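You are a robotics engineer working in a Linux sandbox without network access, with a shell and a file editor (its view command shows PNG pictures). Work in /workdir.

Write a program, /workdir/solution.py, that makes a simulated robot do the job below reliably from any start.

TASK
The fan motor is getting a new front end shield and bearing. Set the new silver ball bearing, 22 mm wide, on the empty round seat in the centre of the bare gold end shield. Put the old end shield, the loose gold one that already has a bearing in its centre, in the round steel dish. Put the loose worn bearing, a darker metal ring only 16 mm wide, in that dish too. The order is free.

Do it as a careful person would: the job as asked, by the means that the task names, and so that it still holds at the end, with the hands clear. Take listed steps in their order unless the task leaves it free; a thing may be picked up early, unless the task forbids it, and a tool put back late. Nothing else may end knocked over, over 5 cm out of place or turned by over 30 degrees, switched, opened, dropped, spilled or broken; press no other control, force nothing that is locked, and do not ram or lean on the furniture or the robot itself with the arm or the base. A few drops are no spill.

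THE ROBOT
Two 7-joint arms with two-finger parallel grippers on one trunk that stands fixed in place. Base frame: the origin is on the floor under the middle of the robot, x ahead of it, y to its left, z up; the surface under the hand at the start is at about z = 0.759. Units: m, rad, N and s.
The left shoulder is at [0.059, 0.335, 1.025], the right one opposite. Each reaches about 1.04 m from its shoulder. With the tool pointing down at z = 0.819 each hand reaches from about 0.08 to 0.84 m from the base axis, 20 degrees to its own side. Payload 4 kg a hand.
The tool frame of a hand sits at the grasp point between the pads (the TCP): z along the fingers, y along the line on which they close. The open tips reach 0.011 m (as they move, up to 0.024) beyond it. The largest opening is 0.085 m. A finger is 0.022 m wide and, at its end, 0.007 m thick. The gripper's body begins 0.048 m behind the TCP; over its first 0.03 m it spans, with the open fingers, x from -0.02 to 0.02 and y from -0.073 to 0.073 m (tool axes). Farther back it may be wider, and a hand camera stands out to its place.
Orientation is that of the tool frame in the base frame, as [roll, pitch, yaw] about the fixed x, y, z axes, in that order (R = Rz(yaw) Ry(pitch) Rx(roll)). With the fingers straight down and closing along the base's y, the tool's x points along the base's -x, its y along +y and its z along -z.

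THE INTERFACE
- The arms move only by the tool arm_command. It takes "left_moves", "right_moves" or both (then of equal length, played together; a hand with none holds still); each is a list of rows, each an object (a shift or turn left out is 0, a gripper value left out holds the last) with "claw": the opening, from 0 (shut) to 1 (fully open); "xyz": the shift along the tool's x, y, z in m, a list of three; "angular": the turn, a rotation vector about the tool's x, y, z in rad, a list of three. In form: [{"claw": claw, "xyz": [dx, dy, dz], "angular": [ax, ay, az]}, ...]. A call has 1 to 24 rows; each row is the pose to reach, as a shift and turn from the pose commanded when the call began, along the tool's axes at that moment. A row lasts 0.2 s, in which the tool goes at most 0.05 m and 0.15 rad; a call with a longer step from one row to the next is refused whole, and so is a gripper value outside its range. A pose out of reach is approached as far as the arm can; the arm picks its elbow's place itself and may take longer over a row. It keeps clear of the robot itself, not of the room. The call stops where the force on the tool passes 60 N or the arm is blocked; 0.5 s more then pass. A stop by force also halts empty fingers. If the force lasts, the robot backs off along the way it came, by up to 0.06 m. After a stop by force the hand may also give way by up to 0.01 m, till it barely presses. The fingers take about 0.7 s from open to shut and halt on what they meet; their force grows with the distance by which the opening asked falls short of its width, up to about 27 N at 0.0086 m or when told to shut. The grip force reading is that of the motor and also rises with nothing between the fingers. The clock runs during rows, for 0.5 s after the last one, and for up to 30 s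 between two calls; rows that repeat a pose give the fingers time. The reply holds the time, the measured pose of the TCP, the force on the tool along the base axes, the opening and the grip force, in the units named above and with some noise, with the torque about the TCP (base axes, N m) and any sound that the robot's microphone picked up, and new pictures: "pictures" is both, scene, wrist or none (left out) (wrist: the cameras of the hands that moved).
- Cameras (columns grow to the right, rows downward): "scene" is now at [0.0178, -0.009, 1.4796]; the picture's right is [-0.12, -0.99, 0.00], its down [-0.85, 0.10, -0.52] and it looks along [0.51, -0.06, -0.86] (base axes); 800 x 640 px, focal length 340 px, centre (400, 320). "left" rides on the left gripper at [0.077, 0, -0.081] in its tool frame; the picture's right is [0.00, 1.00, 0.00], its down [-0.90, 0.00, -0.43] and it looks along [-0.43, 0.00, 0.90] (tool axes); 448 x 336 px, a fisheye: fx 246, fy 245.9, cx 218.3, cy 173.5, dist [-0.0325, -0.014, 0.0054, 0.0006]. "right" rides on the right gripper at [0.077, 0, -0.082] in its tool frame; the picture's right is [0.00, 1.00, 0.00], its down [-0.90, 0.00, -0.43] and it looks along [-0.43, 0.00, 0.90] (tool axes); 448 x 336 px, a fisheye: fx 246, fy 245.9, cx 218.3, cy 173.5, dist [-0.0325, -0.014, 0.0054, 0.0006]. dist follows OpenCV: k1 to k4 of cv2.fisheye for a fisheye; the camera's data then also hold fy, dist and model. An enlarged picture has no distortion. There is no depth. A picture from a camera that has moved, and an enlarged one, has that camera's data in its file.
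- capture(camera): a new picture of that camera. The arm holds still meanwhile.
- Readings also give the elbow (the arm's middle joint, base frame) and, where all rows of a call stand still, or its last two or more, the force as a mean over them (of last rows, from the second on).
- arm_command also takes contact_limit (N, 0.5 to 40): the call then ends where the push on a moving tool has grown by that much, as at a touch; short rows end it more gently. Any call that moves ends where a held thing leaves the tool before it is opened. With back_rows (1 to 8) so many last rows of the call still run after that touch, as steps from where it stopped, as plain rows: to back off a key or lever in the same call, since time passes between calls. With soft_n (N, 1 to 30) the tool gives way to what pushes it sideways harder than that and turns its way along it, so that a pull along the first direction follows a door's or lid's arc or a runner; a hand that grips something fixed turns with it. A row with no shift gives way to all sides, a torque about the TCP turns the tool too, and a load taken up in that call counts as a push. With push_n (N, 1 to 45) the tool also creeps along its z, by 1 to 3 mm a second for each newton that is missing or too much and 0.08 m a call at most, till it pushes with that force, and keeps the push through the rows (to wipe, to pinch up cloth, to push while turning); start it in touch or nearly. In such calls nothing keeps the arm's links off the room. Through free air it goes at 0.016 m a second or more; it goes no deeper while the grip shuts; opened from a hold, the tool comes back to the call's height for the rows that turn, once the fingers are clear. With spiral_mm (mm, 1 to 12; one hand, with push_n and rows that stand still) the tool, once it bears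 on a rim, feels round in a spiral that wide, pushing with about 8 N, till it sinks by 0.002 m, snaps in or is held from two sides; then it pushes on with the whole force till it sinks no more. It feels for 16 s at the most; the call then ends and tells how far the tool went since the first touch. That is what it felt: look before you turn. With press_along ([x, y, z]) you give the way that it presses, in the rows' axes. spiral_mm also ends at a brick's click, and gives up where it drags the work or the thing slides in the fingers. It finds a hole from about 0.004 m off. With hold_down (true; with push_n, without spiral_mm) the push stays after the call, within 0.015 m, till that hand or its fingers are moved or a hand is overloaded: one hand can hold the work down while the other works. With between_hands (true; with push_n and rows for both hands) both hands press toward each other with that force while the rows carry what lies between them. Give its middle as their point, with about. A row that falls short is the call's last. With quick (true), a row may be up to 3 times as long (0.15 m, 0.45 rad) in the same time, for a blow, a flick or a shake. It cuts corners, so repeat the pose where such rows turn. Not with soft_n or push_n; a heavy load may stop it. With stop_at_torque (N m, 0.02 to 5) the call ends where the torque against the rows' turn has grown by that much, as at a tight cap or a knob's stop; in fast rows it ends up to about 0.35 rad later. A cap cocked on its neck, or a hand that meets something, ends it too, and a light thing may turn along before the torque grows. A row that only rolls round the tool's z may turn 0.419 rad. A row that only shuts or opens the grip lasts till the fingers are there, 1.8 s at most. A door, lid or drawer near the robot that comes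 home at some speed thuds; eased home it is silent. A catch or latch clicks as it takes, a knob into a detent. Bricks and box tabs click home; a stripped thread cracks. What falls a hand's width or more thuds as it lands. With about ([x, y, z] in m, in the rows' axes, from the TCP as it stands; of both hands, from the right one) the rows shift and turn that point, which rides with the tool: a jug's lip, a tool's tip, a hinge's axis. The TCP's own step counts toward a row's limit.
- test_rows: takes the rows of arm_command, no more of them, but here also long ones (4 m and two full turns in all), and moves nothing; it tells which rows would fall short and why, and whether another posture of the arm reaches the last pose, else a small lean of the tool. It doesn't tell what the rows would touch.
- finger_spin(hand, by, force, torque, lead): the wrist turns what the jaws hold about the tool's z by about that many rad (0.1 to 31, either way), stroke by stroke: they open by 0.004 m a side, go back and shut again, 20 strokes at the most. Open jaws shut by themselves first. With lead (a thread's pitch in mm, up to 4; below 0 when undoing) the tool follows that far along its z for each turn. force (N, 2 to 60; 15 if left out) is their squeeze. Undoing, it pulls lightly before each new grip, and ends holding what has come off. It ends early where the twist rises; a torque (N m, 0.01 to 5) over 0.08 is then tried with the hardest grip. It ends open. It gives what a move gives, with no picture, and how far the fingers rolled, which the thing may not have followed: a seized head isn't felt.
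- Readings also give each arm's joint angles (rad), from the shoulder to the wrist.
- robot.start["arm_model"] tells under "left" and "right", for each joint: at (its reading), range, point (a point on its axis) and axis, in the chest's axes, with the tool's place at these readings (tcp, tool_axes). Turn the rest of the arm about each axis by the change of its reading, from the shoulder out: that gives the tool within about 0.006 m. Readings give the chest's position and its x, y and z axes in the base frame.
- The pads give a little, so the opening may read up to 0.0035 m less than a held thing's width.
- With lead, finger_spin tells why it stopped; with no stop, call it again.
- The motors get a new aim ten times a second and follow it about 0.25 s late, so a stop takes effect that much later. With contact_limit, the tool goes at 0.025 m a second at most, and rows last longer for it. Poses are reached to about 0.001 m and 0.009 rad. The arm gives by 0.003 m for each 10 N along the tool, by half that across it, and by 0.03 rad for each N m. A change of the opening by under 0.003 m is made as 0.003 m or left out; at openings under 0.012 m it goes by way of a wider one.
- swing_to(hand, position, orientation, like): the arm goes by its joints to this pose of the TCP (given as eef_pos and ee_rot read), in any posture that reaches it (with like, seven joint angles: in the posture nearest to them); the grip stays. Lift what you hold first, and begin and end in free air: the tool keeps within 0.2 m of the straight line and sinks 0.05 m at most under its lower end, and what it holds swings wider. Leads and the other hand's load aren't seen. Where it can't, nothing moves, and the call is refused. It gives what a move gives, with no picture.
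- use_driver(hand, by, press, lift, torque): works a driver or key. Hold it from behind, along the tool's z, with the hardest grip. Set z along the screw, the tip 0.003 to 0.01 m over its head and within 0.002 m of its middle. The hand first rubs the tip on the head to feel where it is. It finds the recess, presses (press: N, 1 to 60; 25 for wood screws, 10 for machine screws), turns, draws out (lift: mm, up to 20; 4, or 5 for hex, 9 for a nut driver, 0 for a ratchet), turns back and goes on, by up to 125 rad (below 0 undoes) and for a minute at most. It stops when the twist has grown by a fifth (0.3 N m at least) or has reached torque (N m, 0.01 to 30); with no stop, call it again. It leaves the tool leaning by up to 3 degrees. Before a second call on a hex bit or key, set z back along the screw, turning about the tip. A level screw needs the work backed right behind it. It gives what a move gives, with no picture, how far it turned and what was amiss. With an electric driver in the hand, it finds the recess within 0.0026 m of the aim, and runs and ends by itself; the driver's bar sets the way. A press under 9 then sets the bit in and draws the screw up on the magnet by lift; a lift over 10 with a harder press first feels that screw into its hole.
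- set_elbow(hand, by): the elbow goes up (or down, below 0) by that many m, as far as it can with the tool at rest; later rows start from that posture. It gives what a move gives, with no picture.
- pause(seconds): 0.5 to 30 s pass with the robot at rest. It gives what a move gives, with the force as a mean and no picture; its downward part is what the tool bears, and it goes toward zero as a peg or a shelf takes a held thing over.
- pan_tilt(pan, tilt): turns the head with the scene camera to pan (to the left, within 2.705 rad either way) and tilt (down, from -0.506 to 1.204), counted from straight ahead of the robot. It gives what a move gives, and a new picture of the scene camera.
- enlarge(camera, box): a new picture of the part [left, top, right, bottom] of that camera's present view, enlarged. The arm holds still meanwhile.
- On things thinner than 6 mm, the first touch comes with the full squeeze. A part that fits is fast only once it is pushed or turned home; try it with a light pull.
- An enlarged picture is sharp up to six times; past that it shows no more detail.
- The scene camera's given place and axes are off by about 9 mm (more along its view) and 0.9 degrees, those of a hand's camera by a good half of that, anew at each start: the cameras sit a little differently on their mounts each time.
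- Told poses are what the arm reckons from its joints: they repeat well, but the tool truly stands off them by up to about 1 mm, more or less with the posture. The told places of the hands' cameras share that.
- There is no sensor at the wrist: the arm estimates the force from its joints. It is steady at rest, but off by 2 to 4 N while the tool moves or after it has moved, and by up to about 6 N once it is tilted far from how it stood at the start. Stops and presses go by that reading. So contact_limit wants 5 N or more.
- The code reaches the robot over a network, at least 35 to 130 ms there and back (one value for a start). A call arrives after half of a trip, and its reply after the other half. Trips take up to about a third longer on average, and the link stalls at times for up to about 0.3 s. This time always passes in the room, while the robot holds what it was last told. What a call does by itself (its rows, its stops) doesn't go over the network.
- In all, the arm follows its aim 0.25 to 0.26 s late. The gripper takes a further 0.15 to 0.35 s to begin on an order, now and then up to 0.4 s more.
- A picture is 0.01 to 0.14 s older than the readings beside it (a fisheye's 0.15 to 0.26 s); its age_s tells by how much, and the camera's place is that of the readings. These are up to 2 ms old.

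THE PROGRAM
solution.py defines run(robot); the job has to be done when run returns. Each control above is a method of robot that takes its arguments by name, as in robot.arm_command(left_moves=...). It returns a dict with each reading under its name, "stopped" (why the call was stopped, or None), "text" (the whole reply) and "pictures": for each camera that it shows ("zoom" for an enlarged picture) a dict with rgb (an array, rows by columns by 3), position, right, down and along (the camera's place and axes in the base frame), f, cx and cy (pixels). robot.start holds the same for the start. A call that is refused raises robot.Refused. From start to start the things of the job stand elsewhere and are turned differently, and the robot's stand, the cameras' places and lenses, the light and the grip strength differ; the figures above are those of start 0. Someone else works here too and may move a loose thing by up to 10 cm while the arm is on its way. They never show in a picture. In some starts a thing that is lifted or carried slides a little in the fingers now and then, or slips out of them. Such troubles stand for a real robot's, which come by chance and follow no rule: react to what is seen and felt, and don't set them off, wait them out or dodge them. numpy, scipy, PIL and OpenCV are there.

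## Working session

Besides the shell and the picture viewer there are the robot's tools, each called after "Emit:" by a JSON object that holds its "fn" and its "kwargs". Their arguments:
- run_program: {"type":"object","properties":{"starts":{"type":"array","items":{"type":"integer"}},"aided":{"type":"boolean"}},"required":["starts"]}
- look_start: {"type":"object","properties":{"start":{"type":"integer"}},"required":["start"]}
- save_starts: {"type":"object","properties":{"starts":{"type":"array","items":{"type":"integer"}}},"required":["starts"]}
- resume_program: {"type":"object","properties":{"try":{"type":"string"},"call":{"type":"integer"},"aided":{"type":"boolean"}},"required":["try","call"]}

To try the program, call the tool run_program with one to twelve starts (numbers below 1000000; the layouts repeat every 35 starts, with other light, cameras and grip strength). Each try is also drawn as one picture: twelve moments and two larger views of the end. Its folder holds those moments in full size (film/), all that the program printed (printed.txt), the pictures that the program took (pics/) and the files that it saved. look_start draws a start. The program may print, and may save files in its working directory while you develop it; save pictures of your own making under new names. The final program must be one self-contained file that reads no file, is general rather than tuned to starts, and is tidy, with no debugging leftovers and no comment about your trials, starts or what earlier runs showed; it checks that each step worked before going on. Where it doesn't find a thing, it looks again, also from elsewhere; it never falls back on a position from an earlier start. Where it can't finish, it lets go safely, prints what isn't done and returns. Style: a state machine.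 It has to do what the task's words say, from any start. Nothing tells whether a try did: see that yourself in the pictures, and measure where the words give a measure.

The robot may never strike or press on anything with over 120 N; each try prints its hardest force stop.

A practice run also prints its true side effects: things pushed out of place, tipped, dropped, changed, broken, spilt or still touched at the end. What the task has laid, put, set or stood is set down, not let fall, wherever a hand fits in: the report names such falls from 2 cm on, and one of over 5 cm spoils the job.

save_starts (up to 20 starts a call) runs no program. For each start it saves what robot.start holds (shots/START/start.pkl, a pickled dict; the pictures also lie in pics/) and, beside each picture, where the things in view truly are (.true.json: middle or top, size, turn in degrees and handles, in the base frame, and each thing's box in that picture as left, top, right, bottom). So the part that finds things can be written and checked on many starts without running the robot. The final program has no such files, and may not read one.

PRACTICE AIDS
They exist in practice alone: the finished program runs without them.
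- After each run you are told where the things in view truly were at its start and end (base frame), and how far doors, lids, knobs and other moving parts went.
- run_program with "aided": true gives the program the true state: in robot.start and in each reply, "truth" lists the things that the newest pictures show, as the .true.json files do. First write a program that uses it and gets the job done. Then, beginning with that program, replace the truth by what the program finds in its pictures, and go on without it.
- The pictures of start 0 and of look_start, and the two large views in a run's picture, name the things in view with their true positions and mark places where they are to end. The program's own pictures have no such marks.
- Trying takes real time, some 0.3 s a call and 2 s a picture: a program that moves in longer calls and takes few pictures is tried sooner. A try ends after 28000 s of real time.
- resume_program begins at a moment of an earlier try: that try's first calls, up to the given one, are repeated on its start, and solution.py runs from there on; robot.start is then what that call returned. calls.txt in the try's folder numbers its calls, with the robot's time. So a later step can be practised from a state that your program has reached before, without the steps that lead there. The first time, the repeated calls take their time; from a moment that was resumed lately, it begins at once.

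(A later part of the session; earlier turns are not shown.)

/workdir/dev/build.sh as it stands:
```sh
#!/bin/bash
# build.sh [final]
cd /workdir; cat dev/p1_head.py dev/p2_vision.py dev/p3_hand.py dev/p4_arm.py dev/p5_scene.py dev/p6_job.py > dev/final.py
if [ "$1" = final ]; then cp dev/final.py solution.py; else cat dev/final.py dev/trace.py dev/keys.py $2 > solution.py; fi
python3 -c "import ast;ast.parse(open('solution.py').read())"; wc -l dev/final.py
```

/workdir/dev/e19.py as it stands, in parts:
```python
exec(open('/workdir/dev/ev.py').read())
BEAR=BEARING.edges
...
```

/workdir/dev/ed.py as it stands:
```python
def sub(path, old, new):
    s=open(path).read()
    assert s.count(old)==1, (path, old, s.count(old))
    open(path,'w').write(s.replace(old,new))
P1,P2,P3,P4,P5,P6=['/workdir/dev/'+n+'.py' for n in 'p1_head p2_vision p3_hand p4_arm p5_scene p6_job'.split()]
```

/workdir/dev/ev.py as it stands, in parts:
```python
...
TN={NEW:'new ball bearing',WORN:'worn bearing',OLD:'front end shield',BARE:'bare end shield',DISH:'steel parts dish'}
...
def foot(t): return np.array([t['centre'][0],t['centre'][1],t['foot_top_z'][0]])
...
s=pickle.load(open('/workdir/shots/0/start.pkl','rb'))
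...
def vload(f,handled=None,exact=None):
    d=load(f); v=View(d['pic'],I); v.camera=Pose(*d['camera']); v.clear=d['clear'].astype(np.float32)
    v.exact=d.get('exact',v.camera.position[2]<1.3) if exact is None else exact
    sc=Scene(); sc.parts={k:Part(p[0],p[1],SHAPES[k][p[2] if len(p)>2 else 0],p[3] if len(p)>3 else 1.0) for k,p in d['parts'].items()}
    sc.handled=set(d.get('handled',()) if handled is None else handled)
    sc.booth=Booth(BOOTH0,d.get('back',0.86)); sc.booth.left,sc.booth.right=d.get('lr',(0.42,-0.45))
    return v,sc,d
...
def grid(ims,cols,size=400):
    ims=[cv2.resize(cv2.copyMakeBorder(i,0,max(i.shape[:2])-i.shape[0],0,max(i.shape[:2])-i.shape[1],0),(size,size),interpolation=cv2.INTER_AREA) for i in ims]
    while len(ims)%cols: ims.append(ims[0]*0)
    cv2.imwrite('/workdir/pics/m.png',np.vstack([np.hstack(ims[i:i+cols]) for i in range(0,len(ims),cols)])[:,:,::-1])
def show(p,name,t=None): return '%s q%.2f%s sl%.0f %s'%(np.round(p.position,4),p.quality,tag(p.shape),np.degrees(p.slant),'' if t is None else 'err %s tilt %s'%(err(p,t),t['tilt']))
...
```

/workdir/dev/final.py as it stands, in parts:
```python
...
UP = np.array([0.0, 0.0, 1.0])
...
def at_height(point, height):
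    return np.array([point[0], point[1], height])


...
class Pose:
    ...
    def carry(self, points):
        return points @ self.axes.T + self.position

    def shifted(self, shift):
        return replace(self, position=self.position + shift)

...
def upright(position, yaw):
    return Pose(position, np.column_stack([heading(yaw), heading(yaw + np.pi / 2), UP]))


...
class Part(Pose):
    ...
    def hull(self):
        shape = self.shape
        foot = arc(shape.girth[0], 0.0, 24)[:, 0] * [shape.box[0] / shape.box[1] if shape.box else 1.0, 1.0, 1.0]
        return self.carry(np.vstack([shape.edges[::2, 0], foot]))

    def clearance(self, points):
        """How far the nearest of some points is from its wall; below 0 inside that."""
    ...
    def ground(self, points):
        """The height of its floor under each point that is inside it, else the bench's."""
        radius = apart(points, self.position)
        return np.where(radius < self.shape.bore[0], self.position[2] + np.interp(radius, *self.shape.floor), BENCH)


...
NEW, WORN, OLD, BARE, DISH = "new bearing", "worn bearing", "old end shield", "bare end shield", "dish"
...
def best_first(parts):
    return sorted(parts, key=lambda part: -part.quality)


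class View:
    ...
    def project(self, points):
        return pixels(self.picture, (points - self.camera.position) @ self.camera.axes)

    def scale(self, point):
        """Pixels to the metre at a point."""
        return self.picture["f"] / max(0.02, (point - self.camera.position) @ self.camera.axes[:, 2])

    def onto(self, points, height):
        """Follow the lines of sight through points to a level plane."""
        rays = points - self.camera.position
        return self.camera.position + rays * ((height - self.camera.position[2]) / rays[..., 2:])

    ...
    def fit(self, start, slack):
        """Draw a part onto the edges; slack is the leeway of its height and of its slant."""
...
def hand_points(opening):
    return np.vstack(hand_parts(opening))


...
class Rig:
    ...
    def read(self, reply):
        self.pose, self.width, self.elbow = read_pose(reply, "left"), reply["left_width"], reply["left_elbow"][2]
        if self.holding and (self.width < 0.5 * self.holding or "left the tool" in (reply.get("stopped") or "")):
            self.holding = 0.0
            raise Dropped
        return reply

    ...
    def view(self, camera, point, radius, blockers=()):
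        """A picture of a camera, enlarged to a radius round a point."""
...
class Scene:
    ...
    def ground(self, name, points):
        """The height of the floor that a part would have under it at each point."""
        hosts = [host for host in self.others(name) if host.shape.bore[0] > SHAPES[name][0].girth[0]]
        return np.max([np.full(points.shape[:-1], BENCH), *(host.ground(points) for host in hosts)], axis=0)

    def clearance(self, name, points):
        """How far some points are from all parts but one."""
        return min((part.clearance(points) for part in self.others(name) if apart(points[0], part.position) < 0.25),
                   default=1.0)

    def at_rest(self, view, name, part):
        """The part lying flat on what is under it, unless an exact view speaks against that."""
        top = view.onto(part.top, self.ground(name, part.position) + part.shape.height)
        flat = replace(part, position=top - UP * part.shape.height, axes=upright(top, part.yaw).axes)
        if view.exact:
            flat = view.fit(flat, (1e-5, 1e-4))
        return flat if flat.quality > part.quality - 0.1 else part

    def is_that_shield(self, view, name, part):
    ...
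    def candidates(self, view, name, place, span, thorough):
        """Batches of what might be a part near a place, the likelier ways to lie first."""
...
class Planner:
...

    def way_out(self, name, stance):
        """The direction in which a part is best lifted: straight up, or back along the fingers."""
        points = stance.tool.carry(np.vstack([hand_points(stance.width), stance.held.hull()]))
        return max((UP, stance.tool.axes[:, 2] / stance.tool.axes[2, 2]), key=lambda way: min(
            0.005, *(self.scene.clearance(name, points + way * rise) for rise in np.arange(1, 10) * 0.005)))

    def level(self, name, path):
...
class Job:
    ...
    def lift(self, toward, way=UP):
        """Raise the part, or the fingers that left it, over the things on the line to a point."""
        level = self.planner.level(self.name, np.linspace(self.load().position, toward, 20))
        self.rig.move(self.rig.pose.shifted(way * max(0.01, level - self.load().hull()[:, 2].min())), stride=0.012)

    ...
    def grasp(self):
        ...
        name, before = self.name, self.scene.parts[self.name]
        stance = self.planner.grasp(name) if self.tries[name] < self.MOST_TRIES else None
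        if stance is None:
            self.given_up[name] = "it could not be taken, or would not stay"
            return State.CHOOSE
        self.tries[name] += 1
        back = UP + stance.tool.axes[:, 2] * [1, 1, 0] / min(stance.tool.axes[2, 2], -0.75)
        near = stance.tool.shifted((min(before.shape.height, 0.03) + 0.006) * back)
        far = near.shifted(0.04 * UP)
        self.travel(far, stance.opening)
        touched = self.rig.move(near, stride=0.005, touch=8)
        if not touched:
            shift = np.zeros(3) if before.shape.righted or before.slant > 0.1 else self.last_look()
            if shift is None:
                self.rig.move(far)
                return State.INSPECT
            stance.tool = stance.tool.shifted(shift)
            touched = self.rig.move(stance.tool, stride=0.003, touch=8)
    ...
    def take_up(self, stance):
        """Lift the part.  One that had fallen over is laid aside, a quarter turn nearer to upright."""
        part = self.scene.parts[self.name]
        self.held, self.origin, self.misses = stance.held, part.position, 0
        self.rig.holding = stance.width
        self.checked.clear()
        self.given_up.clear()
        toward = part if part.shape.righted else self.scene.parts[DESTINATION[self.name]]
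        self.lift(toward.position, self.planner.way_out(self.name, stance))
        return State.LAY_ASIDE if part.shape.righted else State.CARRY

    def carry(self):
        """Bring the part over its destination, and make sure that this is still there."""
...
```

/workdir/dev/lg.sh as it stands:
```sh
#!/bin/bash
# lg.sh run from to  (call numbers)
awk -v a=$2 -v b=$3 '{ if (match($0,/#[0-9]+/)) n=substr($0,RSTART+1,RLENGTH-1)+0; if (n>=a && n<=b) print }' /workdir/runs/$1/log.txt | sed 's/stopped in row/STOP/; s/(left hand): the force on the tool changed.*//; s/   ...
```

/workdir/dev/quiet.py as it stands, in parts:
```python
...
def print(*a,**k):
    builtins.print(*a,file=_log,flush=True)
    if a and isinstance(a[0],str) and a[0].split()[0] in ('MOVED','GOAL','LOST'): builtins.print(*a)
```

```bash
cd /workdir && dev/lg.sh 017_start9 30 75; echo; dev/lg.sh 017_start22 119 135; echo; dev/lg.sh 017_start7 122 138
```

```text
 #32 t86.5 arm 5 8 [0.7047 0.1447 0.7877] rot [-0.46 -0.28] w 0.03 f [ 0. 0. -0.] q6 0.33 el [0.38 0.29 1.29] 
 #33 t88.1 arm 3 [0.7046 0.1448 0.7878] rot [-0.46 -0.28] w 0.0155 f [ 0. 0. -0.] q6 0.33 el [0.38 0.29 1.29] 
 #34 t89.7 arm 5 [0.7048 0.1456 0.8423] rot [-0.46 -0.28] w 0.0155 f [ 1. -0. -2.] q6 0.45 el [0.36 0.31 1.32] 
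== CARRY worn bearing t90 #34
 release plan worn bearing cost 1.4 open 0.026 [ 0.641 -0.1928 0.8016] tilt 26 az -42
 INJECTED drop worn bearing 0.085 [ 0.5964 -0.0876 0.815 ]
 #35 t96.1 arm 21 [ 0.5935 -0.0858 0.8422] rot [-0.46 -0.61] w 0.0 f [ 2. 1. -2.] q6 0.47 el [0.33 0.19 1.31] 
 !! Dropped ()
== RECOVER worn bearing t96 #35
 #36 t96.9 arm 1 [ 0.5932 -0.0853 0.8523] rot [-0.46 -0.61] w 0.0 f [ 1. 1. -3.] q6 0.49 el [0.33 0.19 1.32] 
== INSPECT worn bearing t97 #36
 #37 t98.9 arm 7 [ 0.59 -0.1465 0.9237] rot [-0.45 -0.74] w 0.0853 f [-0. 1. -1.] q6 0.77 el [0.33 0.19 1.31] 
 view v039 left [ 0.615 -0.17 0.802] 0.114
 see dish [ 0.6154 -0.1696 0.76 ] q0.98 sl0 err [0.4 0.4 0. ] tilt 0
 #40 t102.2 arm 7 [ 0.5687 -0.0666 0.8615] rot [-0.45 -0.67] w 0.0853 f [ 0. 1. -0.] q6 0.46 el [0.32 0.22 1.34] 
 view v042 left [ 0.596 -0.088 0.766] 0.078
 see worn bearing [ 0.5966 -0.0876 0.7572] q0.98 sl0 err [-0.4 0.4 -2.8] tilt 0
== GRASP worn bearing t103 #42
 grasp plan worn bearing w 0.016 cost 45.0 open 0.030 [ 0.5957 -0.0844 0.7855] tilt 19 az -73
 #43 t113.2 arm 9 [ 0.5943 -0.081 0.8384] rot [-0.34 -1.26] w 0.0295 f [-1. 1. -0.] q6 0.84 el [0.41 0.26 1.25] 
 #44 t115.1 arm 9 8 [ 0.5948 -0.0806 0.8203] rot [-0.34 -1.26] w 0.0295 f [-1. 0. 2.] q6 0.81 el [0.41 0.26 1.24] STOP 6 
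 #45 t116.7 arm 5 [ 0.5941 -0.0799 0.8369] rot [-0.34 -1.27] w 0.0295 f [ 0. 1. -0.] q6 0.84 el [0.41 0.26 1.25] 
== INSPECT worn bearing t117 #45
 #46 t119.3 arm 10 [ 0.5897 -0.1462 0.9254] rot [-0.45 -0.74] w 0.0848 f [ 1. 2. -1.] q6 0.78 el [0.33 0.19 1.31] 
 view v048 left [ 0.615 -0.17 0.802] 0.114
 see dish [ 0.6202 -0.1805 0.76 ] q0.99 sl0 err [0.2 0.5 0. ] tilt 0
 #49 t122.5 arm 7 [ 0.5686 -0.0666 0.8586] rot [-0.45 -0.66] w 0.0848 f [ 0. 1. -1.] q6 0.47 el [0.32 0.22 1.33] 
 view v051 left [ 0.597 -0.088 0.763] 0.048
 see worn bearing [ 0.5964 -0.0876 0.7573] q0.84 sl0 err [-0.6 0.4 -2.7] tilt 0
== GRASP worn bearing t124 #51
 grasp plan worn bearing w 0.016 cost 24.3 open 0.030 [ 0.5965 -0.0871 0.7866] tilt 19 az -95
 #52 t132.3 arm 13 [ 0.5968 -0.0836 0.8388] rot [-0.33 -1.67] w 0.0304 f [-1. 2. 1.] q6 1.07 el [0.44 0.27 1.2 ] 
 #53 t134.7 arm 9 8 [ 0.5971 -0.0821 0.7979] rot [-0.34 -1.66] w 0.0304 f [-1. 0. 2.] q6 1.01 el [0.45 0.28 1.18] 
 view v055 left [ 0.596 -0.088 0.763] 0.02
 see worn bearing [ 0.5967 -0.0879 0.76 ] q1.00 sl0 err [-0.3 0.1 -0. ] tilt 0
 #56 t137.5 arm 4 8 [ 0.597 -0.0876 0.7888] rot [-0.34 -1.66] w 0.0304 f [-1. 0. 0.] q6 0.98 el [0.45 0.27 1.18] 
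 #57 t139.1 arm 3 [ 0.5971 -0.0877 0.7888] rot [-0.34 -1.66] w 0.0155 f [-0. 0. 0.] q6 0.98 el [0.45 0.27 1.18] 
 #58 t140.7 arm 5 [ 0.5987 -0.0686 0.8441] rot [-0.34 -1.66] w 0.0155 f [-1. 0. -0.] q6 1.07 el [0.44 0.29 1.21] 
== CARRY worn bearing t141 #58
 release plan worn bearing cost 2.8 open 0.026 [ 0.6478 -0.2059 0.8033] tilt 19 az -43
 #59 t143.3 arm 10 [ 0.6475 -0.2061 0.8439] rot [-0.34 -0.75] w 0.0155 f [ 1. 1. -1.] q6 1.09 el [0.39 0.11 1.18] 
 view v061 left [ 0.62 -0.18 0.802] 0.094
 see dish [ 0.6206 -0.1809 0.76 ] q0.91 sl0 err [0.6 0.1 0. ] tilt 0
== SET_DOWN worn bearing t144 #61
 view v063 left [ 0.648 -0.206 0.821] 0.02
 hold [-9.5 -0.1 27. ] q0.96 slant 0.7 err [0.4 0.2 0.3] tilt 0
 release plan worn bearing cost 0.8 open 0.026 [ 0.6421 -0.2015 0.8026] tilt 20 az -43
 #64 t146.6 arm 1 [ 0.6439 -0.2003 0.8438] rot [-0.34 -0.74] w 0.0155 f [ 1. -0. -1.] q6 1.05 el [0.39 0.12 1.19] 
 #65 t148.6 arm 7 8 [ 0.6412 -0.2018 0.8106] rot [-0.34 -0.74] w 0.0155 f [ 0. 1. -0.] q6 0.99 el [0.39 0.12 1.18] 
 #66 t149.4 arm 1 [ 0.641 -0.202 0.8106] rot [-0.34 -0.74] w 0.0155 f [ 0. 0. -0.] q6 0.99 el [0.39 0.12 1.18] 
 #67 t150.2 arm 1 [ 0.642 -0.2017 0.8105] rot [-0.35 -0.75] w 0.0155 f [ 1. -0. 0.] q6 0.97 el [0.39 0.12 1.18] 
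 #68 t152.4 arm 10 6 [ 0.6428 -0.2018 0.8027] rot [-0.35 -0.75] w 0.0155 f [-0. 0. 0.] q6 0.96 el [0.39 0.12 1.18] STOP 8 
 #69 t154.0 arm 3 [ 0.6428 -0.2019 0.8027] rot [-0.35 -0.75] w 0.0256 f [-0. -0. 0.] q6 0.96 el [0.39 0.12 1.18] 
 #70 t155.4 arm 4 [ 0.6423 -0.2021 0.844 ] rot [-0.35 -0.75] w 0.0256 f [ 0. 0. -2.] q6 1.03 el [0.38 0.12 1.19] 
== INSPECT worn bearing t155 #70
 #71 t157.4 arm 7 [ 0.5953 -0.1567 0.925 ] rot [-0.44 -0.74] w 0.0853 f [-0. -0. -1.] q6 0.83 el [0.35 0.19 1.3 ] 
 view v073 left [ 0.621 -0.181 0.802] 0.114
 see dish [ 0.6203 -0.1806 0.76 ] q0.99 sl0 err [0.3 0.4 0. ] tilt 0
 view v075 left [ 0.644 -0.202 0.78 ] 0.033
 see worn bearing [ 0.643 -0.2015 0.774 ] q0.99 sl0 err [-0. 0.5 0. ] tilt 0
== INSPECT old end shield t160 #75

 #119 t231.0 arm 9 [0.476 0.1638 0.8713] rot [-0.35 -0.38] w 0.0853 f [-0. 2. 0.] q6 0.44 el [0.25 0.37 1.4 ] 
 view v121 left [0.5 0.156 0.771] 0.081
 see new bearing [0.5009 0.1553 0.76 ] q0.79B sl0 err [ 0.9 -0.7 1. ] tilt 180
== GRASP new bearing t232 #121
 grasp plan new bearing w 0.022 cost 10.3 open 0.036 [0.5061 0.1532 0.787 ] tilt -25 az -22
 #122 t240.0 arm 11 [0.5115 0.1509 0.8402] rot [ 0.44 -0.39] w 0.036 f [-1. -1. 0.] q6 1.61 el [0.43 0.31 1.23] 
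 #123 t242.3 arm 9 8 [0.5118 0.1512 0.7998] rot [ 0.44 -0.39] w 0.036 f [-1. 0. 1.] q6 1.54 el [0.44 0.31 1.21] 
 #124 t243.9 arm 5 8 [0.5072 0.1532 0.7874] rot [ 0.44 -0.38] w 0.036 f [-1. 1. 2.] q6 1.51 el [0.44 0.31 1.2 ] 
 #125 t244.6 arm 1 [0.5065 0.1529 0.7875] rot [ 0.44 -0.39] w 0.036 f [-0. 0. 0.] q6 1.51 el [0.44 0.32 1.21] 
 #126 t246.4 arm 3 [0.5065 0.1529 0.7875] rot [ 0.44 -0.39] w 0.0212 f [-1. 0. 0.] q6 1.51 el [0.44 0.32 1.21] 
 #127 t247.7 arm 4 [0.5061 0.1521 0.8238] rot [ 0.44 -0.39] w 0.0212 f [ 0. -1. -1.] q6 1.57 el [0.43 0.32 1.23] 
== LAY_ASIDE new bearing t248 #127
 release plan new bearing cost 14.3 open 0.032 [0.4838 0.1382 0.7797] tilt 65 az 47
 #128 t249.6 arm 20 [0.5004 0.1574 0.8278] rot [ 0.1 -0.14] w 0.0 f [2. 0. 0.] q6 1.06 el [0.37 0.36 1.31] STOP 5 (left hand): the held thing left the tool; the commanded pose is now the mea
 !! Dropped ()
== RECOVER new bearing t250 #128
 #129 t250.5 arm 2 [0.5003 0.1575 0.845 ] rot [ 0.11 -0.14] w 0.0 f [ 0. 0. -0.] q6 1.10 el [0.36 0.36 1.31] 
== INSPECT new bearing t250 #129
 #130 t253.1 arm 10 [0.6141 0.0445 0.8948] rot [-0.45 -0.48] w 0.0853 f [ 0. -1. 0.] q6 0.63 el [0.34 0.33 1.34] 
 view v132 left [0.645 0.029 0.784] 0.085
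 see bare end shield [0.6456 0.0297 0.76 ] q0.80 sl0 err [ 0.6 -0.3 -0. ] tilt 0
 #133 t256.8 arm 9 [0.4683 0.1673 0.8678] rot [-0.35 -0.38] w 0.0853 f [ 1. 0. -0.] q6 0.40 el [0.25 0.37 1.4 ] 
 view v135 left [0.492 0.158 0.767] 0.081
 see new bearing

 #123 t239.8 arm 7 [0.4407 0.211 0.8679] rot [-0.3 -0.31] w 0.0851 f [-1. 1. 0.] q6 -0.51 el [0.24 0.42 1.4 ] 
 view v125 left [0.461 0.206 0.767] 0.081
 see new bearing [0.4625 0.2102 0.76 ] q0.71B sl0 err [-0.5 1.2 1. ] tilt 180
== GRASP new bearing t241 #125
 grasp plan new bearing w 0.022 cost 10.3 open 0.036 [0.4679 0.2085 0.787 ] tilt -25 az -17
 #126 t254.4 arm 10 [0.4741 0.2065 0.8394] rot [ 0.44 -0.3 ] w 0.0359 f [1. 0. 2.] q6 -1.53 el [0.42 0.39 1.24] 
 #127 t256.7 arm 8 8 [0.4739 0.2072 0.8002] rot [ 0.44 -0.3 ] w 0.0359 f [ 0. -1. 2.] q6 -1.46 el [0.43 0.39 1.22] 
 #128 t258.3 arm 5 8 [0.4672 0.2084 0.787 ] rot [ 0.44 -0.3 ] w 0.0359 f [1. 0. 2.] q6 -1.42 el [0.43 0.39 1.22] 
 #129 t259.2 arm 1 [0.4684 0.2082 0.7868] rot [ 0.44 -0.3 ] w 0.0359 f [0. 0. 1.] q6 -1.42 el [0.43 0.39 1.22] 
 #130 t260.8 arm 3 [0.4687 0.2084 0.787 ] rot [ 0.44 -0.3 ] w 0.022 f [0. 0. 1.] q6 -1.43 el [0.43 0.39 1.22] 
 #131 t262.2 arm 4 [0.4683 0.2085 0.824 ] rot [ 0.44 -0.3 ] w 0.022 f [ 0. 0. -0.] q6 -1.50 el [0.42 0.39 1.24] 
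== LAY_ASIDE new bearing t262 #131
 release plan new bearing cost 14.1 open 0.032 [0.4404 0.193 0.7797] tilt 65 az 34
 #132 t267.2 arm 20 [0.4407 0.197 0.8183] rot [-0.97 0.5 ] w 0.0 f [-2. 0. 4.] q6 -1.24 el [0.3 0.11 1.29] STOP 19 (left hand): the held thing left the tool; the commanded pose is now the me
 !! Dropped ()
== RECOVER new bearing t267 #132
 #133 t268.2 arm 2 [0.4406 0.1971 0.8449] rot [-0.97 0.5 ] w 0.0 f [-1. -1. 3.] q6 -1.23 el [0.28 0.13 1.32] 
== INSPECT new bearing t268 #133
 #134 t272.0 arm 14 [0.5409 0.1 0.8948] rot [-0.45 -0.45] w 0.0851 f [-1. 1. 1.] q6 -0.57 el [0.3 0.38 1.37] 
 view v136 left [0.571 0.085 0.784] 0.085
 see bare end shield [0.5715 0.0852 0.76 ] q0.89 sl0 err [-0.5 1.2 -0. ] tilt 0
 #137 t275.8 arm 8 [0.4398 0.2141 0.868 ] rot [-0.3 -0.31] w 0.0851 f [1. 1. 0.] q6 -0.51 el [0.24 0.42 1.4 ] 
 view v139 left [0.459 0.207 0.767] 0.081
 see new bearing [0.4801 0.2248 0.76 ] q1.00 sl0 err [-0.9 0.8 1. ] tilt 0
```

```bash
cd /workdir && cat > dev/e20.py <<'E'
exec(open('/workdir/dev/ev.py').read())
ims=[]
for n in ('042','051'):
    v,sc,d=vload('runs/017_start9/v%s.pkl'%n)
    t=d['truth'][TN[WORN]]
    last=sc.parts[WORN]
    for batch in sc.candidates(v,WORN,last.position,0.04,False):
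        for p in best_first(batch)[:4]:
            top = v.onto(p.top, 0.766); flat=v.fit(replace(p,position=top-UP*0.006,axes=np.eye(3)),(1e-5,1e-4))
            r=sc.at_rest(v,WORN,p)
            print(show(p,WORN,t),'|',show(flat,WORN,t),'|',show(r,WORN,t))
    uv=v.project(p.top); uv=v.project(foot(t)); r=int(0.025*v.scale(foot(t))); x,y=int(uv[0]),int(uv[1])
    ims.append(v.picture['rgb'][y-r:y+r,x-r:x+r])
grid(ims,2,400)
E
python3 dev/e20.py
```

```text
[ 0.5966 -0.0876  0.7572] q0.98 sl0 err [-0.4  0.4 -2.8] tilt 0 | [ 0.5967 -0.0875  0.76  ] q0.88 sl0 err [-0.3  0.5 -0. ] tilt 0 | [ 0.5966 -0.0876  0.7572] q0.98 sl0 err [-0.4  0.4 -2.8] tilt 0
[ 0.5967 -0.0875  0.7594] q0.92 sl0 err [-0.3  0.5 -0.6] tilt 0 | [ 0.5967 -0.0875  0.76  ] q0.88 sl0 err [-0.3  0.5 -0. ] tilt 0 | [ 0.5967 -0.0875  0.76  ] q0.88 sl0 err [-0.3  0.5 -0. ] tilt 0
[ 0.5968 -0.0875  0.7615] q0.82 sl0 err [-0.2  0.5  1.5] tilt 0 | [ 0.5967 -0.0875  0.76  ] q0.88 sl0 err [-0.3  0.5 -0. ] tilt 0 | [ 0.5967 -0.0875  0.76  ] q0.88 sl0 err [-0.3  0.5 -0. ] tilt 0
[ 0.5969 -0.0886  0.7844] q0.40 sl0 err [-0.1 -0.6 24.4] tilt 0 | [ 0.5967 -0.0875  0.76  ] q0.88 sl0 err [-0.3  0.5 -0. ] tilt 0 | [ 0.5967 -0.0875  0.76  ] q0.88 sl0 err [-0.3  0.5 -0. ] tilt 0
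[ 0.5964 -0.0876  0.7573] q0.84 sl0 err [-0.6  0.4 -2.7] tilt 0 | [ 0.5965 -0.0876  0.76  ] q0.70 sl0 err [-0.5  0.4  0. ] tilt 0 | [ 0.5964 -0.0876  0.7573] q0.84 sl0 err [-0.6  0.4 -2.7] tilt 0
[ 0.5965 -0.0875  0.7594] q0.81 sl0 err [-0.5  0.5 -0.6] tilt 0 | [ 0.5965 -0.0876  0.76  ] q0.70 sl0 err [-0.5  0.4  0. ] tilt 0 | [ 0.5965 -0.0875  0.7594] q0.81 sl0 err [-0.5  0.5 -0.6] tilt 0
[ 0.5964 -0.0875  0.7582] q0.78 sl0 err [-0.6  0.5 -1.8] tilt 0 | [ 0.5965 -0.0876  0.76  ] q0.70 sl0 err [-0.5  0.4  0. ] tilt 0 | [ 0.5965 -0.0876  0.76  ] q0.70 sl0 err [-0.5  0.4  0. ] tilt 0
[ 0.5976 -0.0886  0.799 ] q0.44 sl0 err [ 0.6 -0.6 39. ] tilt 0 | [ 0.5978 -0.089   0.76  ] q0.33 sl0 err [ 0.8 -1.  -0. ] tilt 0 | [ 0.5976 -0.0886  0.799 ] q0.44 sl0 err [ 0.6 -0.6 39. ] tilt 0
```

View /workdir/pics/m.png

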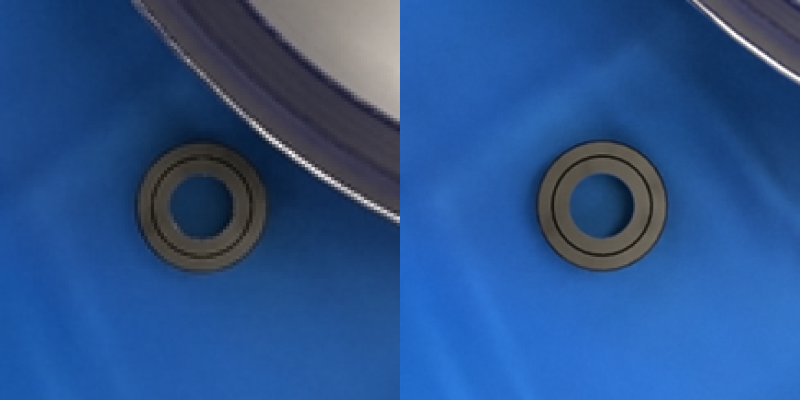

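```bash
cd /workdir && cat > /tmp/edit.py <<'E'
exec(open('dev/ed.py').read())
sub(P5,'''        top = view.onto(part.top, self.ground(name, part.position) + part.shape.height)
        flat = replace(part, position=top - UP * part.shape.height, axes=upright(top, part.yaw).axes)
        if view.exact:
            flat = view.fit(flat, (1e-5, 1e-4))
        return flat if flat.quality > part.quality - 0.1 else part
''','''        ground = self.ground(name, part.position)
        top = view.onto(part.top, ground + part.shape.height)
        flat = replace(part, position=at_height(top, ground), axes=upright(top, part.yaw).axes)
        if view.exact:
            flat = view.fit(flat, (1e-5, 1e-4))
        sunk = part.position[2] < ground and part.slant < 0.1
        return flat if sunk or flat.quality > part.quality - 0.1 else part
''')
sub(P5,'''    def way_out(self, name, stance):
        """The direction in which a part is best lifted: straight up, or back along the fingers."""
        points = stance.tool.carry(np.vstack([hand_points(stance.width), stance.held.hull()]))
        return max((UP, stance.tool.axes[:, 2] / stance.tool.axes[2, 2]), key=lambda way: min(
            0.005, *(self.scene.clearance(name, points + way * rise) for rise in np.arange(1, 10) * 0.005)))
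''','''    def way_out(self, name, tool, points):
        """The direction in which the tool and its points best come and go: upright, or along the fingers."""
        points = tool.carry(points)
        return max((UP, tool.axes[:, 2] / tool.axes[2, 2]), key=lambda way: min(
            0.005, *(self.scene.clearance(name, points + way * rise) for rise in np.arange(1, 10) * 0.005)))
''')
sub(P6,"        far = near.shifted(0.04 * UP)\n","        far = near.shifted(0.04 * self.planner.way_out(name, near, hand_points(stance.opening)))\n")
sub(P6,'''        self.lift(toward.position, self.planner.way_out(self.name, stance))
''','''        points = np.vstack([hand_points(stance.width), self.held.hull()])
        self.lift(toward.position, self.planner.way_out(self.name, stance.tool, points))
''')
E
python3 /tmp/edit.py && cat > dev/inj.py <<'E'
INJECT = {9: {WORN: [0.085]}, 3: {NEW: [0.022]}, 14: {NEW: [0.033]}, 18: {OLD: [0.1]}, 24: {WORN:[0.074]}, 30: {OLD:[0.03]}}
E
dev/build.sh dev dev/inj.py
```

```text
1404 dev/final.py
```

Emit:
{"fn": "run_program", "kwargs": {"starts": [9,3,14,18,24,30], "aided": true}}

```text
start 9: the program ran to its end; ended at 251 s after 143 calls; force stops 0; side effects: none; picture: runs/018_start9/film.png
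truly, at the start (base frame, m): worn bearing middle [0.708, 0.144, 0.763], turned -178.0 degrees; steel parts dish middle [0.615, -0.17, 0.781], turned -90.0 degrees; front end shield middle [0.74, 0.051, 0.772], turned -38.0 degrees; dish top [0.615, -0.17, 0.774], turned -90.0 degrees; new ball bearing middle [0.582, 0.115, 0.763], turned 25.0 degrees; bearing seat top [0.595, 0.03, 0.767], turned -90.0 degrees; plain yoke clamp middle [0.668, -0.071, 0.763], turned 22.0 degrees; bare end shield middle [0.595, 0.03, 0.772], turned -90.0 degrees; steel-bushed yoke clamp middle [0.732, -0.304, 0.763], turned -40.0 degrees; cross-head screwdriver middle [0.805, -0.222, 0.771], turned 43.0 degrees; green motor lead middle [0.816, -0.154, 0.768]; base cap middle [0.826, -0.271, 0.764], turned -90.0 degrees; left front guard clip middle [0.748, 0.242, 0.838], turned to 90.0 degrees (shut 0.0, open 90.0); rotor shaft middle [0.875, -0.097, 0.797], turned to 0.0 degrees (shut 0.0, open 360.0); wound stator middle [0.875, -0.094, 0.797], turned -91.0 degrees
truly, at the end (base frame, m): worn bearing middle [0.638, -0.191, 0.777], turned -173.0 degrees; steel parts dish middle [0.615, -0.17, 0.781], turned -90.0 degrees; front end shield middle [0.602, -0.158, 0.786], turned -42.0 degrees; dish top [0.615, -0.17, 0.774], turned -90.0 degrees; new ball bearing middle [0.594, 0.03, 0.771], turned 17.0 degrees; bearing seat top [0.594, 0.03, 0.767], turned -90.0 degrees; meter switch middle [0.616, -0.56, 0.782], turned to 0.0 degrees (shut 0.0, open 90.0)
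truly, parts that move: left front guard clip turns from 0 (shut) to 90 (open) degrees: 90 at the start, 90 to 90 on the way, 90 at the end; rotor shaft turns from 0 (shut) to 360 (open) degrees: 0 at the start, 0 to 0 on the way, 0 at the end; meter switch turns from 0 (shut) to 90 (open) degrees: 0 at the start, 0 to 0 on the way, 0 at the end; right front guard clip turns from 0 (shut) to 90 (open) degrees: 90 at the start, 90 to 90 on the way, 90 at the end
cal:Non gra:wor [inj 0.085] Dropped(carry#35) gra:wor gra:old gra:new t251 seat off 0.1

start 3: the program ran to its end; ended at 508 s after 253 calls; force stops 0; side effects: none; picture: runs/018_start3/film.png
truly, at the start (base frame, m): steel parts dish middle [0.664, -0.206, 0.781], turned -79.0 degrees; front end shield middle [0.79, 0.101, 0.772], turned -38.0 degrees; dish top [0.664, -0.206, 0.774], turned -79.0 degrees; new ball bearing middle [0.614, 0.163, 0.763], turned -34.0 degrees; bearing seat top [0.645, 0.08, 0.767], turned -90.0 degrees; bare end shield middle [0.645, 0.08, 0.772], turned -90.0 degrees
truly, at the end (base frame, m): worn bearing middle [0.694, -0.232, 0.777], turned -132.0 degrees; steel parts dish middle [0.664, -0.206, 0.781], turned -79.0 degrees; front end shield middle [0.658, -0.199, 0.786], turned -42.0 degrees; dish top [0.664, -0.206, 0.774], turned -79.0 degrees; new ball bearing middle [0.497, 0.134, 0.762], turned 41.0 degrees; bearing seat top [0.638, 0.081, 0.767], turned -106.0 degrees
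truly, parts that move: left front guard clip turns from 0 (shut) to 90 (open) degrees: 90 at the start, 90 to 90 on the way, 90 at the end; right front guard clip turns from 0 (shut) to 90 (open) degrees: 90 at the start, 90 to 90 on the way, 90 at the end; rotor shaft turns from 0 (shut) to 360 (open) degrees: 0 at the start, 0 to 0 on the way, 0 at the end; meter switch turns from 0 (shut) to 90 (open) degrees: 0 at the start, 0 to 0 on the way, 0 at the end
Not done: the new bearing isn't seen in its place in the bare end shield: it could not be taken, or would not stay.
cal:Non gra:wor gra:old gra:new [inj 0.022] Dropped(carry#100) gra:new Dropped(carry#112) gra:newB lay:new gra:newE gra:newB lay:new gra:newE lay:new gra:newB lay:new gra:newE lay:new gra:newB lay:new gra:newE lay:new gra:newB t508 seat off 150.6

start 14: the program ran to its end; ended at 294 s after 168 calls; force stops 0; side effects: none; picture: runs/018_start14/film.png
truly, at the start (base frame, m): worn bearing middle [0.727, 0.192, 0.763], turned -90.0 degrees; steel parts dish middle [0.615, -0.12, 0.781], turned -90.0 degrees; front end shield middle [0.74, 0.101, 0.772], turned -38.0 degrees; dish top [0.615, -0.12, 0.774], turned -90.0 degrees; new ball bearing middle [0.61, 0.18, 0.763], turned -90.0 degrees; bearing seat top [0.587, 0.1, 0.767], turned 30.0 degrees; left front guard clip middle [0.748, 0.292, 0.838], turned to 90.0 degrees (shut 0.0, open 90.0); bare end shield middle [0.587, 0.1, 0.772], turned 30.0 degrees; plain yoke clamp middle [0.668, -0.021, 0.763], turned 22.0 degrees; motor cover middle [0.814, 0.236, 0.865], turned -3.0 degrees; steel-bushed yoke clamp middle [0.732, -0.254, 0.763], turned -40.0 degrees; cross-head screwdriver middle [0.805, -0.172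, 0.771], turned 43.0 degrees
truly, at the end (base frame, m): worn bearing middle [0.646, -0.144, 0.777], turned -86.0 degrees; steel parts dish middle [0.615, -0.12, 0.781], turned -90.0 degrees; front end shield middle [0.604, -0.117, 0.786], turned -40.0 degrees; dish top [0.615, -0.12, 0.774], turned -90.0 degrees; new ball bearing middle [0.588, 0.1, 0.771], turned -131.0 degrees; bearing seat top [0.588, 0.1, 0.767], turned 30.0 degrees; meter switch middle [0.616, -0.51, 0.782], turned to 0.0 degrees (shut 0.0, open 90.0); left front guard clip middle [0.748, 0.292, 0.838], turned to 90.0 degrees (shut 0.0, open 90.0)
truly, parts that move: left front guard clip turns from 0 (shut) to 90 (open) degrees: 90 at the start, 90 to 90 on the way, 90 at the end; meter switch turns from 0 (shut) to 90 (open) degrees: 0 at the start, 0 to 0 on the way, 0 at the end; right front guard clip turns from 0 (shut) to 90 (open) degrees: 90 at the start, 90 to 90 on the way, 90 at the end; rotor shaft turns from 0 (shut) to 360 (open) degrees: 0 at the start, 0 to 0 on the way, 0 at the end
cal:Non gra:wor gra:wor gra:old gra:new [inj 0.033] Dropped(carry#121) gra:new t294 seat off 0.2

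start 18: the program ran to its end; ended at 254 s after 149 calls; force stops 0; side effects: clamp screw was pushed out of place; picture: runs/018_start18/film.png
truly, at the start (base frame, m): steel parts dish middle [0.715, -0.17, 0.781], turned -90.0 degrees; front end shield middle [0.84, 0.051, 0.772], turned -38.0 degrees; dish top [0.715, -0.17, 0.774], turned -90.0 degrees; new ball bearing middle [0.729, 0.144, 0.763], turned 23.0 degrees; bearing seat top [0.695, 0.03, 0.767], turned -90.0 degrees
truly, at the end (base frame, m): worn bearing middle [0.746, -0.193, 0.777], turned -152.0 degrees; steel parts dish middle [0.715, -0.17, 0.781], turned -90.0 degrees; front end shield middle [0.707, -0.163, 0.786], turned -38.0 degrees; dish top [0.715, -0.17, 0.774], turned -90.0 degrees; new ball bearing middle [0.679, 0.044, 0.771], turned 15.0 degrees; bearing seat top [0.679, 0.044, 0.767], turned -89.0 degrees
truly, parts that move: right front guard clip turns from 0 (shut) to 90 (open) degrees: 90 at the start, 90 to 90 on the way, 90 at the end; rotor shaft turns from 0 (shut) to 360 (open) degrees: 0 at the start, 0 to 0 on the way, 0 at the end
cal:Non gra:wor gra:old [inj 0.100] Dropped(carry#65) gra:old gra:new t254 seat off 0.2

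start 24: the program ran to its end; ended at 266 s after 145 calls; force stops 0; side effects: none; picture: runs/018_start24/film.png
truly, at the start (base frame, m): worn bearing middle [0.769, 0.187, 0.763], turned 13.0 degrees; steel parts dish middle [0.665, -0.12, 0.781], turned -90.0 degrees; front end shield middle [0.79, 0.101, 0.772], turned -38.0 degrees; dish top [0.665, -0.12, 0.774], turned -90.0 degrees; new ball bearing middle [0.652, 0.175, 0.763], turned 51.0 degrees; bearing seat top [0.645, 0.08, 0.767], turned -90.0 degrees; bare end shield middle [0.645, 0.08, 0.772], turned -90.0 degrees; left front guard clip middle [0.798, 0.292, 0.838], turned to 90.0 degrees (shut 0.0, open 90.0); motor cover middle [0.864, 0.236, 0.865], turned -3.0 degrees
truly, at the end (base frame, m): worn bearing middle [0.675, -0.165, 0.777], turned 56.0 degrees; steel parts dish middle [0.665, -0.12, 0.781], turned -90.0 degrees; front end shield middle [0.66, -0.108, 0.786], turned -73.0 degrees; dish top [0.665, -0.12, 0.774], turned -90.0 degrees; new ball bearing middle [0.644, 0.081, 0.771], turned 54.0 degrees; bearing seat top [0.644, 0.081, 0.767], turned -91.0 degrees
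truly, parts that move: left front guard clip turns from 0 (shut) to 90 (open) degrees: 90 at the start, 90 to 90 on the way, 90 at the end; right front guard clip turns from 0 (shut) to 90 (open) degrees: 90 at the start, 90 to 90 on the way, 90 at the end; rotor shaft turns from 0 (shut) to 360 (open) degrees: 0 at the start, 0 to 0 on the way, 0 at the end
cal:Non gra:wor [inj 0.074] Dropped(carry#36) gra:wor Dropped(set_down#61) gra:old gra:new t266 seat off 0.2

start 30: the program ran to its end; ended at 204 s after 116 calls; force stops 0; side effects: none; picture: runs/018_start30/film.png
truly, at the start (base frame, m): worn bearing middle [0.727, 0.192, 0.763], turned -90.0 degrees; steel parts dish middle [0.603, -0.159, 0.781], turned 1.0 degrees; front end shield middle [0.74, 0.101, 0.772], turned -38.0 degrees; dish top [0.603, -0.159, 0.774], turned 1.0 degrees; new ball bearing middle [0.61, 0.18, 0.763], turned -90.0 degrees; bearing seat top [0.582, 0.089, 0.767], turned 95.0 degrees; bare end shield middle [0.582, 0.089, 0.772], turned 95.0 degrees; left front guard clip middle [0.748, 0.292, 0.838], turned to 90.0 degrees (shut 0.0, open 90.0); motor cover middle [0.814, 0.236, 0.865], turned -3.0 degrees; plain yoke clamp middle [0.668, -0.021, 0.763], turned 22.0 degrees; motor cowl middle [0.85, 0.206, 0.815], turned -95.0 degrees; right front guard clip middle [0.854, 0.122, 0.815], turned to 90.0 degrees (shut 0.0, open 90.0); rear fan guard middle [0.889, 0.26, 0.835], turned -89.0 degrees
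truly, at the end (base frame, m): worn bearing middle [0.632, -0.185, 0.777], turned -153.0 degrees; steel parts dish middle [0.603, -0.159, 0.781], turned 1.0 degrees; front end shield middle [0.591, -0.141, 0.786], turned -38.0 degrees; dish top [0.603, -0.159, 0.774], turned 1.0 degrees; new ball bearing middle [0.582, 0.089, 0.771], turned -99.0 degrees; bearing seat top [0.582, 0.089, 0.767], turned 95.0 degrees; meter switch middle [0.616, -0.51, 0.782], turned to 0.0 degrees (shut 0.0, open 90.0); left front guard clip middle [0.748, 0.292, 0.838], turned to 90.0 degrees (shut 0.0, open 90.0)
truly, parts that move: left front guard clip turns from 0 (shut) to 90 (open) degrees: 90 at the start, 90 to 90 on the way, 90 at the end; right front guard clip turns from 0 (shut) to 90 (open) degrees: 90 at the start, 90 to 90 on the way, 90 at the end; meter switch turns from 0 (shut) to 90 (open) degrees: 0 at the start, 0 to 0 on the way, 0 at the end; rotor shaft turns from 0 (shut) to 360 (open) degrees: 0 at the start, 0 to 0 on the way, 0 at the end
cal:Non gra:wor gra:old [inj 0.030] Dropped(carry#63) gra:new t204 seat off 0.1
```

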